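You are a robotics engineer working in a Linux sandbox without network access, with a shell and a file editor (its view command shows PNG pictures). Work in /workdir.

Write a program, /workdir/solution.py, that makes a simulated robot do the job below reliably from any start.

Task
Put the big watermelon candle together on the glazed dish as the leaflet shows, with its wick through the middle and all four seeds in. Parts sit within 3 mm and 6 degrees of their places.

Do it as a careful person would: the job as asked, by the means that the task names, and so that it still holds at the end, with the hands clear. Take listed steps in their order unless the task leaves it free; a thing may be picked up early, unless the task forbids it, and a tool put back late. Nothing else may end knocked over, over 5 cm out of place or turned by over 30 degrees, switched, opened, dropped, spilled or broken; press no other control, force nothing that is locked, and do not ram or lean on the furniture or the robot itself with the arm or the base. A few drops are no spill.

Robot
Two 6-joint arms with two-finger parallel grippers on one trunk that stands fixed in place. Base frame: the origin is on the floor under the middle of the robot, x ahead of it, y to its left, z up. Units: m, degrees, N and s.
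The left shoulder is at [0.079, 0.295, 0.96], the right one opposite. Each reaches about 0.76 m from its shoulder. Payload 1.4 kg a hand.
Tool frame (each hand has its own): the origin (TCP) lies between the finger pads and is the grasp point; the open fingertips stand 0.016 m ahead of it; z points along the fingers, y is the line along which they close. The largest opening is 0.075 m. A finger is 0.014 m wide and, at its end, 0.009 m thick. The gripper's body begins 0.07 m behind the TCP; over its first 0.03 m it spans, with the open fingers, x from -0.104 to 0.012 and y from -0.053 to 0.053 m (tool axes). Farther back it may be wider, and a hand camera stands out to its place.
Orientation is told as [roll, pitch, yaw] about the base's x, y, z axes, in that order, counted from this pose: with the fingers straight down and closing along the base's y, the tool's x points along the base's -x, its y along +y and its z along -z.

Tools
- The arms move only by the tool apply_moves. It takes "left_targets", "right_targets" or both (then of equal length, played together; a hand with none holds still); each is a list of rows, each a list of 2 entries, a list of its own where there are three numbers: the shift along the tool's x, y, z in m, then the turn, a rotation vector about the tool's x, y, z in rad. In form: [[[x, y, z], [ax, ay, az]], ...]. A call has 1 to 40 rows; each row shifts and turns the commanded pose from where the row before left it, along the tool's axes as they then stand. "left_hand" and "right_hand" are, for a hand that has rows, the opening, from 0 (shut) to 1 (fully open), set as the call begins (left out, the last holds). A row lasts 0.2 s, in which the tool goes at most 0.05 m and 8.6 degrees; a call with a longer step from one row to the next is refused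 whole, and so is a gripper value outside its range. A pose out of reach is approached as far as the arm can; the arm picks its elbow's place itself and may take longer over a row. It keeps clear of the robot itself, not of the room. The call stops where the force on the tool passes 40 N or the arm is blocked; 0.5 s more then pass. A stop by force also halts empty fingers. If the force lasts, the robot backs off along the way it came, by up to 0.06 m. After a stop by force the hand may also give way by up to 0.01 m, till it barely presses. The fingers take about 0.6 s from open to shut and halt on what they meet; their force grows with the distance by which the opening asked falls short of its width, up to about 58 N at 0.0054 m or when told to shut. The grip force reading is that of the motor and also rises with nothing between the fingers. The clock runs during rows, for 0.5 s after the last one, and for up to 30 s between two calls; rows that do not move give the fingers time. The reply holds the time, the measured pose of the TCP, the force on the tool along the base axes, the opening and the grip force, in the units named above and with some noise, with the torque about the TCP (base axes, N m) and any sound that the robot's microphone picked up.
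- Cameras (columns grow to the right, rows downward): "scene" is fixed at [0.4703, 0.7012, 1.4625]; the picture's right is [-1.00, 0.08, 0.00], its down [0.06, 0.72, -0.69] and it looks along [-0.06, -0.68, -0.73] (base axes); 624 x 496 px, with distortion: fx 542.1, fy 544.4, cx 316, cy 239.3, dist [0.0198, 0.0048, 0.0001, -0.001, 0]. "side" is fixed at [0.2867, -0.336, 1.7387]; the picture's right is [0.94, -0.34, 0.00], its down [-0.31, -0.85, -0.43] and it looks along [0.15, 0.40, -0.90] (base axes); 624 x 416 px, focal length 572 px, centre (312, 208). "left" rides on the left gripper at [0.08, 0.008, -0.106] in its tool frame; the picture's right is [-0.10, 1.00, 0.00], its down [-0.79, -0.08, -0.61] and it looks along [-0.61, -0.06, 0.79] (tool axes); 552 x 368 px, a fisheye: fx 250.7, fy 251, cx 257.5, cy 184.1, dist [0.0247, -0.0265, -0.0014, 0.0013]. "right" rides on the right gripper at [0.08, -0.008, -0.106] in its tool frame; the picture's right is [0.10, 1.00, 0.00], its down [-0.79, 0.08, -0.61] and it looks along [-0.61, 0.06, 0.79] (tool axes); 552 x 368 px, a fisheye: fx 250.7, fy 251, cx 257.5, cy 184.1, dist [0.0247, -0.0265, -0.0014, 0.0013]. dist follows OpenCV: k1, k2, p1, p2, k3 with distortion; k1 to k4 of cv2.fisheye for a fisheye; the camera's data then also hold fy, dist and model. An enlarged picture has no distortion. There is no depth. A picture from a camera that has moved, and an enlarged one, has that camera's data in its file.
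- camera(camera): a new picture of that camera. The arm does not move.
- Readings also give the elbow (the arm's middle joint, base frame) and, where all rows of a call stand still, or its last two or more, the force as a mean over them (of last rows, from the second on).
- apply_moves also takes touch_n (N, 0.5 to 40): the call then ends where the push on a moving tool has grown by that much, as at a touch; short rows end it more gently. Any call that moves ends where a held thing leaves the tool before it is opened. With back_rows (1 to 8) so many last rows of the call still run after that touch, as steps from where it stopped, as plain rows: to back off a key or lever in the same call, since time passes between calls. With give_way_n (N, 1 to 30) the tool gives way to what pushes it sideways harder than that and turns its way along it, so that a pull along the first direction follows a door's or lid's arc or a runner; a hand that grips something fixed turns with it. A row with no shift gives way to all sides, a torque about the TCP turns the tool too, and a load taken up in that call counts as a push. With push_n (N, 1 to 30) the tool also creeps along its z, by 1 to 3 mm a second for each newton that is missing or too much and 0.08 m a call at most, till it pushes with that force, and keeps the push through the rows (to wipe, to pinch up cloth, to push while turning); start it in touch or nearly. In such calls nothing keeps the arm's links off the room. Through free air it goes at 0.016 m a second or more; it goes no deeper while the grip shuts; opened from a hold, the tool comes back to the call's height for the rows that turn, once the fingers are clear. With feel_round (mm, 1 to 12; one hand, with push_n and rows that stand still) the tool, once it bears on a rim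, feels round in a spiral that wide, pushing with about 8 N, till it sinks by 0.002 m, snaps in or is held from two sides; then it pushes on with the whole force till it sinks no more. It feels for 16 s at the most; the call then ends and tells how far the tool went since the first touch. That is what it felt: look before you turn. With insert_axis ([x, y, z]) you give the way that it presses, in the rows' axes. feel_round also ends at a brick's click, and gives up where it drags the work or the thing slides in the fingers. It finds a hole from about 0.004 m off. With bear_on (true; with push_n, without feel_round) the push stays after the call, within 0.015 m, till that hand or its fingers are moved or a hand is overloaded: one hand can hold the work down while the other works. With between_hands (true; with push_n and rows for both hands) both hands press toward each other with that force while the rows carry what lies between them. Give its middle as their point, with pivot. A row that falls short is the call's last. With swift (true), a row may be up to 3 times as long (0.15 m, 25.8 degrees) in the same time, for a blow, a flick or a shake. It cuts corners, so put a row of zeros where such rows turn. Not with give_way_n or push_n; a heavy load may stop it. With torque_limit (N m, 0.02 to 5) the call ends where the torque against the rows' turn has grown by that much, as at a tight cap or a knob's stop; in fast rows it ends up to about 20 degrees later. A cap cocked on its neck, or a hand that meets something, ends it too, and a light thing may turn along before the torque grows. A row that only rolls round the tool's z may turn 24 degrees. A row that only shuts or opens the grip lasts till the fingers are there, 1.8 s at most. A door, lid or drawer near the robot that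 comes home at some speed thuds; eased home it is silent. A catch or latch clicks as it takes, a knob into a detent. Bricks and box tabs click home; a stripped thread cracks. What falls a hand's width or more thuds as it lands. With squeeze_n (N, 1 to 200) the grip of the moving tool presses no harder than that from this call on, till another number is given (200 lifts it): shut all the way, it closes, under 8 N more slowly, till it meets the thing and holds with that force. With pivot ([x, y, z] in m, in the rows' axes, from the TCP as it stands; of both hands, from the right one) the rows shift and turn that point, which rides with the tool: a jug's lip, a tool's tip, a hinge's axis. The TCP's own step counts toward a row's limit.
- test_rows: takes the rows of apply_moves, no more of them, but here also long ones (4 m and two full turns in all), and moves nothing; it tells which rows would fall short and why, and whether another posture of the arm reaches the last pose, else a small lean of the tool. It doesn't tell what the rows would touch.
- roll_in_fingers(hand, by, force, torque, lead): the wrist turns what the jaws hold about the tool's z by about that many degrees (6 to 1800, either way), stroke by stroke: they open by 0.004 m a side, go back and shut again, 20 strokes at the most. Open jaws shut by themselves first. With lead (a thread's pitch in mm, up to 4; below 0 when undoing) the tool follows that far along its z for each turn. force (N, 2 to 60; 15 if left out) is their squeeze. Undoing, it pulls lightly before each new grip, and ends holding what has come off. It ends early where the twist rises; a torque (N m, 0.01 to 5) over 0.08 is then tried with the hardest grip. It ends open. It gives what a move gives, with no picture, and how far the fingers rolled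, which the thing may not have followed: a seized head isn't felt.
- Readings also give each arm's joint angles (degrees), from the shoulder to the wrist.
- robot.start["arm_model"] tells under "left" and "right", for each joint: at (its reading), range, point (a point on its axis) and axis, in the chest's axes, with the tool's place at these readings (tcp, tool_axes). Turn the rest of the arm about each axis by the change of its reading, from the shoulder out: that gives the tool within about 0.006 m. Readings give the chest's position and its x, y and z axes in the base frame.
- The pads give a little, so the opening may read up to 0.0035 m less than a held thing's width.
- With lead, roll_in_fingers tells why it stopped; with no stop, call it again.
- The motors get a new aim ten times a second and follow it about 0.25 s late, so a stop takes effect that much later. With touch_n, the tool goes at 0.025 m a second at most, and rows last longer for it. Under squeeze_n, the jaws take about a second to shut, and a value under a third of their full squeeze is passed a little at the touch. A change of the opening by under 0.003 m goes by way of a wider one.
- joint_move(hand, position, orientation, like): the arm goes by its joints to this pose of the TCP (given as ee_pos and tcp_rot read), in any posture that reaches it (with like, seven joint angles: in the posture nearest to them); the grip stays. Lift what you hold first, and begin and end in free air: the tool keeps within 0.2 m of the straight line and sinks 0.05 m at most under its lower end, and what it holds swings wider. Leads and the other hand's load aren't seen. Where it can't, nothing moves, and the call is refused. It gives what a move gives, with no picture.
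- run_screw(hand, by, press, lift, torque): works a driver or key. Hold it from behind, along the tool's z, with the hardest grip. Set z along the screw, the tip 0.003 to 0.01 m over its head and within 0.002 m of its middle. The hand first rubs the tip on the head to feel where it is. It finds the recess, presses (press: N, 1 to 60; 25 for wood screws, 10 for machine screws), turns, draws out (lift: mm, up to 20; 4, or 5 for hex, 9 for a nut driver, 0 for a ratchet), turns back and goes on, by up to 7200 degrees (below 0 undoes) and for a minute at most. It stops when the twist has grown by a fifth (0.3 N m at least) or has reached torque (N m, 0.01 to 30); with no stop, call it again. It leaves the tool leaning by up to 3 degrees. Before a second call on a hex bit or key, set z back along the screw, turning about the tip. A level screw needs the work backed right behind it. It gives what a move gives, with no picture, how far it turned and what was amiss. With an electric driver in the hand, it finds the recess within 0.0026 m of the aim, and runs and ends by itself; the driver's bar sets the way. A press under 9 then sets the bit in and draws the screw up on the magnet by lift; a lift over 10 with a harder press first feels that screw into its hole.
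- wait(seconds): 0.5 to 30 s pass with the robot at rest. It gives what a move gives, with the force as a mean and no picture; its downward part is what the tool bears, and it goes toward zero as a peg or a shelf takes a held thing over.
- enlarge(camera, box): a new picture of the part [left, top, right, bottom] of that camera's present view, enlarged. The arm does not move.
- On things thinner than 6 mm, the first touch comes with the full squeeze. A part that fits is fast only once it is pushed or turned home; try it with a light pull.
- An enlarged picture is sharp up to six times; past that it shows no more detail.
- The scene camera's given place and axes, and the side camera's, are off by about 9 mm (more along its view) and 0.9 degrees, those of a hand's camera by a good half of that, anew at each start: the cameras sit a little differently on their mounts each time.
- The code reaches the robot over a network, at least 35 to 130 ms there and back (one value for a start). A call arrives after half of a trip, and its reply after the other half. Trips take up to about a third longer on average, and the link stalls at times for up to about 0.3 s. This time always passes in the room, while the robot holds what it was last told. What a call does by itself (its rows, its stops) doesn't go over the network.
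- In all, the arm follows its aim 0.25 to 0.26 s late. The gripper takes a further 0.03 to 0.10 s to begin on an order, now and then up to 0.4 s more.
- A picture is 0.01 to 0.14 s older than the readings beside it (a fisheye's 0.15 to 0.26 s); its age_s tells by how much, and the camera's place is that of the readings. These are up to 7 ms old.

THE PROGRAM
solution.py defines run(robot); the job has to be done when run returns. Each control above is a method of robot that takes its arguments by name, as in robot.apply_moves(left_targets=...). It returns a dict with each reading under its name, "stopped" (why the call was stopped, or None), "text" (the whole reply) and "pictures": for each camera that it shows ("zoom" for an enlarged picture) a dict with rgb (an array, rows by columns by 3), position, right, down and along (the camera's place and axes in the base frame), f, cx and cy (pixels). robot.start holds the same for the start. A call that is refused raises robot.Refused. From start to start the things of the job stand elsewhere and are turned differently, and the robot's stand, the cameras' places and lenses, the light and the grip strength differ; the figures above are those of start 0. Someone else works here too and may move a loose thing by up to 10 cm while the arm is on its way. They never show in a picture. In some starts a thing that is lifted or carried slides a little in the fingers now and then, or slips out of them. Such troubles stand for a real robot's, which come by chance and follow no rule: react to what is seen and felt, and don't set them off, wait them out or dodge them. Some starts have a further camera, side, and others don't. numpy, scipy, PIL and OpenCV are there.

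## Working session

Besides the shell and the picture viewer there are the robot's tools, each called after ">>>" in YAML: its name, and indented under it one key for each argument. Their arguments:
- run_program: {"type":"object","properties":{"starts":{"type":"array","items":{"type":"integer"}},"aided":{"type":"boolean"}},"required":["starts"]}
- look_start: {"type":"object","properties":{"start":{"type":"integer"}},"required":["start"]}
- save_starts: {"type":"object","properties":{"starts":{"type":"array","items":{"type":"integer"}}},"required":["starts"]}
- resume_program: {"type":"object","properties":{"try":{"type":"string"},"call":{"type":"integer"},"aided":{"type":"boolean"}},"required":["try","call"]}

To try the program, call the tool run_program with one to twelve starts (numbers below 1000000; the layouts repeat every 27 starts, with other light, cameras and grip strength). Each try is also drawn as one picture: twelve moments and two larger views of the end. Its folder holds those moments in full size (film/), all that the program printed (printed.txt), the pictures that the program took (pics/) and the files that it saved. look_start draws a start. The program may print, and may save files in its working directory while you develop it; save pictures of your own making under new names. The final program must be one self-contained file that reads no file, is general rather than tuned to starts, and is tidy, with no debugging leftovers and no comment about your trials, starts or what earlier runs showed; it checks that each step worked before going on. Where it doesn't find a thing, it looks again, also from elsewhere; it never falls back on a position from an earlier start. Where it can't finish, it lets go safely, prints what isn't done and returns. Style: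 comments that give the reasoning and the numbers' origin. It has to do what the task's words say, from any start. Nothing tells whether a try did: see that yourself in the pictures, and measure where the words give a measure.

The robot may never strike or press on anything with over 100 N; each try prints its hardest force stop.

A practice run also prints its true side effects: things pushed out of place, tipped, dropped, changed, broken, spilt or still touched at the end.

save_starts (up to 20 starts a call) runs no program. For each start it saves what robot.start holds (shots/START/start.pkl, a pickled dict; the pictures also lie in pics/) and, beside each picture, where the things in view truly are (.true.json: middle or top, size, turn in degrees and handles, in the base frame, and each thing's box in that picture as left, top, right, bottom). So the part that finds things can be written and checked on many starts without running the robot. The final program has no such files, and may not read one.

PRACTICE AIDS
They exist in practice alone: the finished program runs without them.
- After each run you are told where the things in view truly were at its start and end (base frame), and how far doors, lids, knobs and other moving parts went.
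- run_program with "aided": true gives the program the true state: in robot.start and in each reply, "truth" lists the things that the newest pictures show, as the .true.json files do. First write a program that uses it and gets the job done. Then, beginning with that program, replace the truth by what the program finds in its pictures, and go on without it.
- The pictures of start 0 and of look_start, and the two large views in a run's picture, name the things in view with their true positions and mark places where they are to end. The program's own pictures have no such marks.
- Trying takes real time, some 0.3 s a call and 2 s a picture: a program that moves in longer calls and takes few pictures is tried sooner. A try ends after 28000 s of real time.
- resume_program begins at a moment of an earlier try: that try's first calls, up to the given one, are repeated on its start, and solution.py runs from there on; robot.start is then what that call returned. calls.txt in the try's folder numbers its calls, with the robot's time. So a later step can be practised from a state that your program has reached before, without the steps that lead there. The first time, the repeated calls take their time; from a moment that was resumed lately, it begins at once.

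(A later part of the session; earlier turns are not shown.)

View /tmp/m.png

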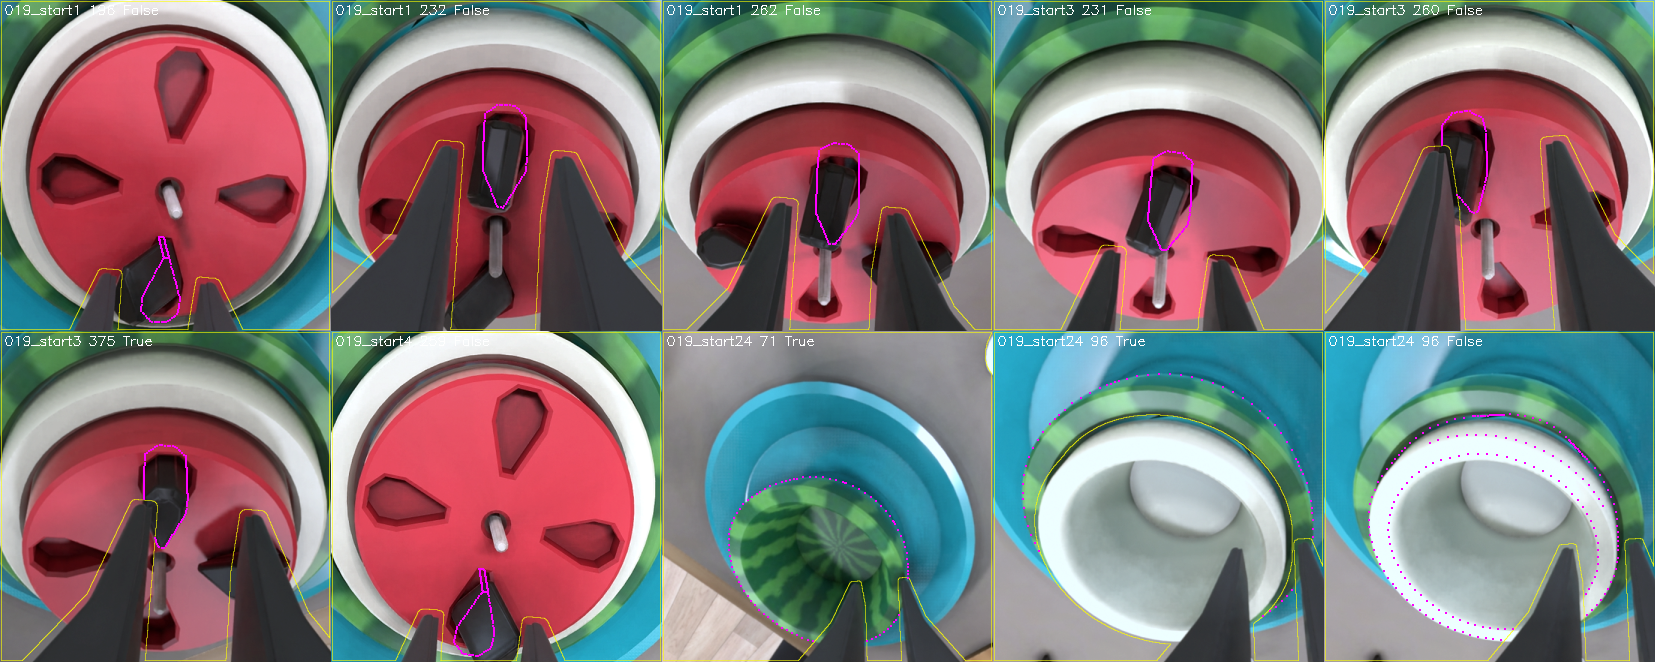

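```bash
cd /workdir; ls; wc -l src/*.py dev/*.py
```

```text
__pycache__
dev
pics
runs
shots
solution.py
src
start0
   166 src/a_geometry.py
   286 src/b_vision.py
   201 src/c_shapes.py
   292 src/d_arm.py
   118 src/e_room.py
   296 src/f_planner.py
   123 src/g_spot.py
   192 src/h_eyes.py
   195 src/i_hands.py
   264 src/j_job.py
    15 dev/an6.py
    14 dev/an6b.py
    24 dev/an6c.py
    17 dev/an6d.py
    17 dev/an6e.py
     8 dev/an7.py
    47 dev/base.py
    35 dev/cal1.py
    45 dev/cal2.py
    62 dev/cal3.py
     4 dev/cal4.py
    62 dev/cal5.py
    16 dev/cal6.py
    38 dev/cam.py
    23 dev/col.py
    20 dev/det.py
   123 dev/e1.py
    11 dev/e2.py
   169 dev/e3.py
     9 dev/ed.py
    37 dev/exp1.py
    43 dev/exp2.py
    19 dev/exp3.py
    34 dev/exp4.py
    12 dev/exp5.py
    23 dev/exp6.py
    13 dev/exp7.py
    59 dev/exp8.py
    17 dev/exp9.py
    62 dev/fing.py
    11 dev/ft.py
    25 dev/geo1.py
    56 dev/geo2.py
    63 dev/geo3.py
    58 dev/geo4.py
    10 dev/geo5.py
    71 dev/hooks.py
    55 dev/kin.py
    19 dev/l1.py
    11 dev/l2.py
    20 dev/lay.py
    30 dev/lib.py
     4 dev/m.py
    10 dev/mont.py
    16 dev/mos.py
    33 dev/plan1.py
    27 dev/plot.py
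    39 dev/run_aided.py
    27 dev/run_dev.py
    10 dev/run_self.py
    17 dev/s1.py
    40 dev/s2.py
    29 dev/s3.py
    12 dev/s4.py
    11 dev/sf.py
    10 dev/sv.py
     9 dev/t1.py
    17 dev/t2.py
    11 dev/t3.py
    14 dev/t4.py
    14 dev/t5.py
     9 dev/tr.py
    10 dev/truth.py
  4009 total
```

```bash
cd /workdir; cat src/a_*.py src/b_*.py
```

```text
import collections
import itertools
import math

import cv2
import numpy as np
from scipy.spatial.transform import Rotation

MM = 0.001
DEG = math.pi / 180
UP = np.array([0.0, 0.0, 1.0])


class Trouble(Exception):
    """A step did not work; the text tells what was seen or felt."""


# ---------------------------------------------------------------------------------------------
# Poses (4 x 4 matrices)
# ---------------------------------------------------------------------------------------------

def shift(x=0.0, y=0.0, z=0.0):
    pose = np.eye(4)
    pose[:3, 3] = x, y, z
    return pose


def spin(axis, angle):
    """A turn about the axis "x", "y" or "z"."""
    i, j = {"x": (1, 2), "y": (2, 0), "z": (0, 1)}[axis]
    pose = np.eye(4)
    pose[i, i] = pose[j, j] = math.cos(angle)
    pose[j, i], pose[i, j] = math.sin(angle), -math.sin(angle)
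    return pose


def offset(step):
    """The pose for six numbers: a shift and a rotation vector."""
    pose = shift(*step[:3])
    pose[:3, :3] = cv2.Rodrigues(np.array(step[3:6], float))[0]
    return pose


def inverse(pose):
    back = np.eye(4)
    back[:3, :3] = pose[:3, :3].T
    back[:3, 3] = -pose[:3, 3] @ pose[:3, :3]
    return back


def carry(pose, points):
    return np.asarray(points, float) @ pose[:3, :3].T + pose[:3, 3]


def nudged(pose, step):
    """The pose shifted, and turned about its own origin, along the outer axes."""
    moved = offset(step)
    moved[:3, :3] = moved[:3, :3] @ pose[:3, :3]
    moved[:3, 3] += pose[:3, 3]
    return moved


def gap(pose, goal):
    """The step with which nudged() takes the pose to the goal."""
    turn = Rotation.from_matrix(goal[:3, :3] @ pose[:3, :3].T).as_rotvec()
    return np.concatenate([goal[:3, 3] - pose[:3, 3], turn])


def raised(pose, height):
    return shift(z=height) @ pose


def tilt_of(pose):
    return math.acos(min(1.0, max(-1.0, pose[2, 2])))


def bearing(vector):
    return math.atan2(vector[1], vector[0])


def wrapped(angle, period=2 * math.pi):
    return (angle + period / 2) % period - period / 2


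def length(vectors):
    return np.linalg.norm(vectors, axis=-1)


def unit(vectors):
    return vectors / (length(vectors)[..., None] + 1e-12)


def circle(radius, height, count=72):
    angle = np.linspace(0, 2 * math.pi, count, endpoint=False)
    return np.stack([radius * np.cos(angle), radius * np.sin(angle), np.full(count, height)], 1)


def box(xs, ys, zs):
    return np.array(list(itertools.product(xs, ys, zs)), float)


# ---------------------------------------------------------------------------------------------
# The arm's links, as robot.start["arm_model"] and the readings give them
# ---------------------------------------------------------------------------------------------

SIDE = {"left": 1.0, "right": -1.0}
SHOULDER_OUT, UPPER_ARM, FOREARM, WRIST = 0.02, 0.264, 0.25224, 0.074
ELBOW_KINK = 13.76 * DEG                        # the elbow's reading when the arm is straight
TCP_FROM_WRIST = np.array([0.044, 0.0, 0.1663])  # in the tool's axes
FINGERS_DOWN = np.diag([-1.0, 1.0, -1.0, 1.0])
# Joints: azimuth, shoulder, elbow, wrist pitch, wrist roll, spin.
JOINT_LOW = np.array([-100, -88, 14, -88, -88, -118]) * DEG
JOINT_HIGH = np.array([100, 118, 175, 88, 88, 118]) * DEG
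SHOULDER = np.eye(6)[1]
MAX_OPENING = 0.075


def arm_root(hand):
    return np.array([0.06, 0.3 * SIDE[hand], 0.96])


def tool_turn(heading, pitch):
    """The fingers close along a level line and point toward the heading by the pitch."""
    return spin("z", heading) @ spin("y", -pitch) @ FINGERS_DOWN


def tool_at(hand, q):
    """The tool's pose for the joint angles q."""
    forearm, wrist = q[1] + q[2] - ELBOW_KINK, q[1] + q[2] + q[3]
    out = (SHOULDER_OUT + UPPER_ARM * math.sin(q[1]) + FOREARM * math.sin(forearm)
           + WRIST * math.sin(wrist))
    up = UPPER_ARM * math.cos(q[1]) + FOREARM * math.cos(forearm) + WRIST * math.cos(wrist)
    pose = (spin("z", q[0]) @ spin("y", wrist - math.pi) @ spin("x", q[4]) @ spin("z", q[5])
            @ FINGERS_DOWN)
    pose[:3, 3] = (arm_root(hand) + [out * math.cos(q[0]), out * math.sin(q[0]), up]
                   + pose[:3, :3] @ TCP_FROM_WRIST)
    return pose


def joints_for(hand, pose):
    """The joint angles (elbow up) for a pose of the tool, or None beyond the arm's length."""
    centre = pose[:3, 3] - pose[:3, :3] @ TCP_FROM_WRIST - arm_root(hand)
    azimuth = bearing(centre)
    turn = spin("z", -azimuth) @ pose @ FINGERS_DOWN
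    wrist = math.atan2(turn[0, 2], turn[2, 2]) + math.pi
    out = math.hypot(centre[0], centre[1]) - SHOULDER_OUT - WRIST * math.sin(wrist)
    up = centre[2] - WRIST * math.cos(wrist)
    cosine = (out ** 2 + up ** 2 - UPPER_ARM ** 2 - FOREARM ** 2) / (2 * UPPER_ARM * FOREARM)
    if abs(cosine) > 1:
        return None
    bend = math.acos(cosine)
    shoulder = math.atan2(out, up) - math.atan2(FOREARM * math.sin(bend),
                                                UPPER_ARM + FOREARM * cosine)
    elbow = bend + ELBOW_KINK
    return np.array([azimuth, shoulder, elbow, wrist - shoulder - elbow,
                     -math.asin(min(1.0, max(-1.0, turn[1, 2]))),
                     math.atan2(turn[1, 0], turn[1, 1])])


def jacobian(pose_of, values, step=1e-5):
    """How pose_of(values) shifts and turns with each of the values."""
    pose = pose_of(values)
    return np.stack([gap(pose, pose_of(values + step * row)) for row in np.eye(len(values))],
                    1) / step


# ---------------------------------------------------------------------------------------------
# Pictures
# ---------------------------------------------------------------------------------------------

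def ramp(value, low, high):
    return np.clip((value - low) / (high - low), 0.0, 1.0)


def tone(colours, name):
    """How much colours look like a material, from 0 to 1.

    The colours are relative to the grey board's, which takes out the camera's cast and the
    light's strength. Hues are judged by ratios, so that shade does not change them. Each ramp
    lies between the material's value and that of the things it is seen against.
    """
    r, g, b = (colours[..., i] + 0.1 for i in range(3))  # the 0.1 calms the grain in dark pixels
    if name == "red":
        return ramp(r / g, 1.35, 1.9)
    if name == "green":
        return np.minimum(ramp(g / r, 1.04, 1.4), ramp(g / b, 0.92, 1.08))
    if name == "teal":
        return ramp(np.minimum(g, b) / r, 1.08, 1.5)
    if name == "wood":
        return ramp(r / b, 1.05, 1.55)
    if name == "grey":
        return 1 - ramp(r / b, 1.0, 1.55)
    if name == "lit red":
        return ramp(r, 0.5, 2.0)
    if name == "pale":
        return ramp(np.log(g), -0.9, 0.9)
    if name == "steel":  # bright and a little blue
        return ramp(np.log(b) + 1.5 * np.clip(np.log(b / r), -0.05, 0.2), -0.9, 1.1)
    return 1 - ramp(np.maximum(np.maximum(r, g), b), 0.3, 1.2)  # dark


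def camera_pose(data):
    """Where a picture's camera is read to be."""
    u, _, vt = np.linalg.svd(np.column_stack([data["right"], data["down"], data["along"]]))
    pose = shift(*data["position"])
    pose[:3, :3] = u @ vt
    return pose


def sample(image, pixels):
    """The image's values at pixel places (a pixel's middle lies at its index + 0.5)."""
    flat = np.clip(pixels.reshape(-1, 2), -9, 9999).astype(np.float32) - 0.5
    rows = np.resize(flat, (len(flat) // 1024 + 1, 1024, 2))  # remap takes no very long rows
    values = cv2.remap(image, rows, None, cv2.INTER_LINEAR, borderMode=cv2.BORDER_REPLICATE)
    return values.reshape(-1, *image.shape[2:])[:len(flat)].reshape(pixels.shape[:-1]
                                                                     + image.shape[2:])


class Picture:
    """A hand camera's picture, fisheye or enlarged, with the camera's pose."""

    def __init__(self, data, pose, grey):
        self.colours = (data["rgb"] / grey).astype(np.float32)
        self.pose = pose
        self.focal = np.array([data["f"], data.get("fy", data["f"])], float)
        self.centre = np.array([data["cx"], data["cy"]], float)
        self.lens = np.array(data["dist"], float) if data.get("model") == "fisheye" else None
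        self.size = np.array(self.colours.shape[1::-1])
        self.hidden = np.ones(self.colours.shape[:2], np.uint8)  # 1 where there is nothing to see
        self.hidden[2:-2, 2:-2] = 0
        if self.lens is not None:
            # The fisheye's picture ends in a black ring, some 63 degrees from its axis.
            v, u = np.indices(self.hidden.shape)
            self.hidden[np.hypot(u - self.centre[0], v - self.centre[1]) > 1.05 * data["f"]] = 1

    @property
    def eye(self):
        return self.pose[:3, 3]

    def _bent(self, angle):
        return angle * (1 + angle ** 2 * np.polyval(self.lens[::-1], angle ** 2))

    def pixels(self, points):
        local = (np.asarray(points, float) - self.eye) @ self.pose[:3, :3]
        if self.lens is None:
            scale = 1 / np.maximum(local[..., 2], 1e-4)
        else:
            off_axis = length(local[..., :2]) + 1e-12
            angle = np.minimum(np.arctan2(off_axis, local[..., 2]), 1.5)
            scale = self._bent(angle) / off_axis
        return local[..., :2] * scale[..., None] * self.focal + self.centre

    def rays(self, pixels):
        flat = (np.asarray(pixels, float) - self.centre) / self.focal
        depth = np.ones(flat.shape[:-1])
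        if self.lens is not None:
            angle = bent = length(flat) + 1e-12
            for _ in range(8):
                angle = angle * bent / self._bent(angle)
            depth = bent / np.tan(angle)
        return unit(np.concatenate([flat, depth[..., None]], -1)) @ self.pose[:3, :3].T

    def on_level(self, pixels, height):
        rays = self.rays(pixels)
        return self.eye + rays * ((height - self.eye[2]) / np.minimum(rays[..., 2], -0.02))[..., None]

    def scale_at(self, point):
        """Pixels per metre."""
        return self.focal[0] / length(point - self.eye)

    def sees(self, pixels):
        return sample(self.hidden, pixels) == 0

    def silhouette(self, points, margin=0):
        """A mask of the points' convex hull, grown by the margin in pixels."""
        mask = np.zeros_like(self.hidden)
        corners = np.clip(self.pixels(points) - 0.5, -3000, 3000) * 8
        hull = cv2.convexHull(corners.astype(np.int32))
        cv2.fillConvexPoly(mask, hull, 1, cv2.LINE_8, 3)
        if margin >= 1:
            cv2.polylines(mask, [hull], True, 1, int(2 * margin), cv2.LINE_8, 3)
        return mask

    def without(self, solids, margin=1.0 * MM):
        """The same picture with convex solids blanked out, each with a margin around it."""
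        rest = Picture.__new__(Picture)
        rest.__dict__.update(self.__dict__, hidden=self.hidden.copy())
        for points in solids:
            if ((points - self.eye) @ self.pose[:3, 2]).min() > 0.01 or self.lens is not None:
                rest.hidden |= self.silhouette(points, 1 + margin * self.scale_at(points.mean(0)))
        return rest


# ---------------------------------------------------------------------------------------------
# Fitting a model's edges to pictures
# ---------------------------------------------------------------------------------------------

class Edge:
    """Points along a model's edge; the material lies on the side away from 'outward'."""

    def __init__(self, corners, inside, material, spacing, closed=True):
        corners = np.asarray(corners, float)
        if closed:
            corners = np.vstack([corners, corners[:1]])
        sides = np.diff(corners, axis=0)
        ends = np.cumsum(length(sides))
        places = np.arange(spacing / 2, ends[-1], spacing)
        side = np.searchsorted(ends, places)
        self.along = unit(sides)[side]
        self.points = corners[side + 1] - self.along * (ends[side] - places)[:, None]
        self.outward = unit(self.points - inside)
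        self.material = material

    def only(self, keep):
        self.points, self.along, self.outward = (a[keep] for a in (self.points, self.along,
                                                                   self.outward))
        return self

    def moved(self, pose):
        self.points = carry(pose, self.points)
        self.along, self.outward = (way @ pose[:3, :3].T for way in (self.along, self.outward))
        return self

    def around_hollow(self):
        self.outward = -self.outward
        return self


def outline(points, eye, material, spacing):
    """The edge of a convex solid as seen from the eye."""
    middle = points.mean(0)
    ahead = unit(middle - eye)
    across = np.linalg.svd(ahead[None])[2][1:]
    flat = (points - eye) @ across.T / ((points - eye) @ ahead)[:, None]
    hull = cv2.convexHull(flat.astype(np.float32), returnPoints=False)[:, 0]
    return Edge(points[hull], middle, material, spacing)


def find_edges(picture, pose, edge, reach):
    """Searches across a model's edge, within reach pixels, for the step out of its material.

    Gives the model's points in view, their normals in the picture, the pixels found and whether
    a step was there at all.
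    """
    pixels = picture.pixels(carry(pose, edge.points))
    along, outward = (picture.pixels(carry(pose, edge.points + 1e-4 * way)) - pixels
                      for way in (edge.along, edge.outward))
    normals = unit(along)[:, ::-1] * [1, -1]
    normals *= np.sign(np.sum(normals * outward, 1))[:, None]
    stride = max(0.5, reach / 12)
    steps = np.arange(-math.ceil(reach / stride) - 2, math.ceil(reach / stride) + 3) * stride
    # Three parallel lines, averaged, take out most of the grain.
    lines = (pixels[:, None, None] + steps[:, None] * normals[:, None, None]
             + np.array([-1.2, 0, 1.2])[:, None, None] * unit(along)[:, None, None])
    free = picture.sees(lines[:, 1])
    keep = free[:, len(steps) // 2]
    if not keep.any():
        return edge.points[keep], normals[keep], pixels[keep], keep[keep]
    profile = sample(picture.colours, lines[keep]).mean(1)
    free = free[keep]
    # The drop of the material's tone tells which step is meant. The plain change of colour,
    # which blur does not shift to either side, tells where exactly it lies.
    match = tone(profile, edge.material)
    drop = (match[:, :-4] - match[:, 4:]) * (free[:, :-4] & free[:, 4:])
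    if edge.material == "pale":  # in shade a pale thing may be the darker side
        drop = np.maximum(drop, -0.5 * drop)
    change = length(profile[:, 3:-1] - profile[:, 1:-3]) + length(profile[:, 4:] - profile[:, :-4])
    middle = steps[2:-2]
    score = np.sqrt(np.maximum(drop, 0) * change) * (1 - 0.4 * (middle / reach) ** 2)
    rows = np.arange(len(score))
    best = np.clip(score.argmax(1), 2, len(middle) - 3)
    found = drop[rows, best] > 0.03
    best += np.stack([change[rows, best + k] for k in (-1, 0, 1)]).argmax(0) - 1
    before, at, after = (change[rows, best + k] for k in (-1, 0, 1))
    fine = np.clip((after - before) / np.maximum(4 * at - 2 * before - 2 * after, 1e-6), -1, 1)
    places = pixels[keep] + (middle[best] + fine * stride)[:, None] * normals[keep]
    return edge.points[keep], normals[keep], places, found


class Fit:
    """Moves a model from a guessed pose till its edges lie on those in the pictures.

    edges(eye) gives the model's edges as seen from a point of its own frame. The spread (six
    standard deviations or a covariance, as for nudged) says how far the guess may be off, and
    the reach how far to search at first, in metres.
    """

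    EDGE_ERROR = 0.35  # pixels: what is left of an edge's place after a good fit
    INDEPENDENT = 40   # neighbouring points err alike: a picture counts as so many at the most
    SIZE_ERROR = 0.15 * MM  # a model seems too large or small by so much, at its outline

    def __init__(self, pictures, edges, guess, spread, reach):
        spread = np.asarray(spread, float)
        prior = np.diag(spread ** -2.0) if spread.ndim == 1 else np.linalg.inv(spread)
        self.pose, self.information = guess, np.zeros((6, 6))
        self.support, self.seen = 0.0, 0
        self.covariance = np.linalg.inv(prior)
        first = edges(carry(inverse(guess), pictures[0].eye))
        if not first:
            return
        scale = pictures[0].scale_at(carry(guess, first[0].points.mean(0)))
        least = max(2.5, 0.55 * MM * scale)  # the models are true to about a quarter of this
        reach = max(least, reach * scale)
        rounds = math.ceil(math.log(reach / least) / math.log(1.5)) + 1
        for pixels in list(np.geomspace(reach, least, rounds)) + [least]:
            matches = []
            for picture in pictures:
                eye = carry(inverse(self.pose), picture.eye)
                found = [find_edges(picture, self.pose, edge, pixels) for edge in edges(eye)]
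                if found:
                    matches.append((picture, *(np.concatenate(a) for a in zip(*found))))
            self.seen = sum(len(match[1]) for match in matches)
            matches = [match for match in matches if len(match[1])]
            if self.seen < 6:
                self.support = 0.0
                return
            for softness in (0.6, 0.35, 0.24):
                self._step(matches, guess, prior, softness * pixels)
        self.covariance = np.linalg.inv(self.information + prior)

    def _step(self, matches, guess, prior, softness):
        """One Gauss-Newton step; points farther off than the softness count less and less."""
        self.information, pull, agreeing = np.zeros((6, 6)), np.zeros(6), 0
        for picture, points, normals, places, found in matches:
            points = carry(self.pose, points)
            pixels = picture.pixels(points)
            misses = np.sum((places - pixels) * normals, 1)
            slopes = np.stack([np.sum((picture.pixels(points + 1e-5 * axis) - pixels) * normals, 1)
                               for axis in np.eye(3)], 1) / 1e-5
            spokes = points - points.mean(0)
            growth = np.sum(slopes * spokes, 1) / (length(spokes).mean() + 1e-9)
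            slopes = np.hstack([slopes, np.cross(points - self.pose[:3, 3], slopes)])
            weights = found / (1 + (misses / softness) ** 2)
            weights *= (min(1.0, self.INDEPENDENT / max(1, len(points)))
                        / (self.EDGE_ERROR * softness / 0.6) ** 2)
            # What a slightly wrong size explains as well is not put down to the distance.
            weighed = slopes.T * weights
            weighed -= (np.outer(weighed @ growth, growth * weights)
                        / (growth ** 2 @ weights + self.SIZE_ERROR ** -2))
            self.information += weighed @ slopes
            pull += weighed @ misses
            agreeing += np.sum(found & (np.abs(misses) < 2 * softness))
        self.support = agreeing / self.seen
        step = np.linalg.solve(self.information + prior, pull + prior @ gap(self.pose, guess))
        self.pose = nudged(self.pose, step)


def support_of(fit):
    """The share of the model's points in view that lie on an edge of the picture."""
    return fit.support
```

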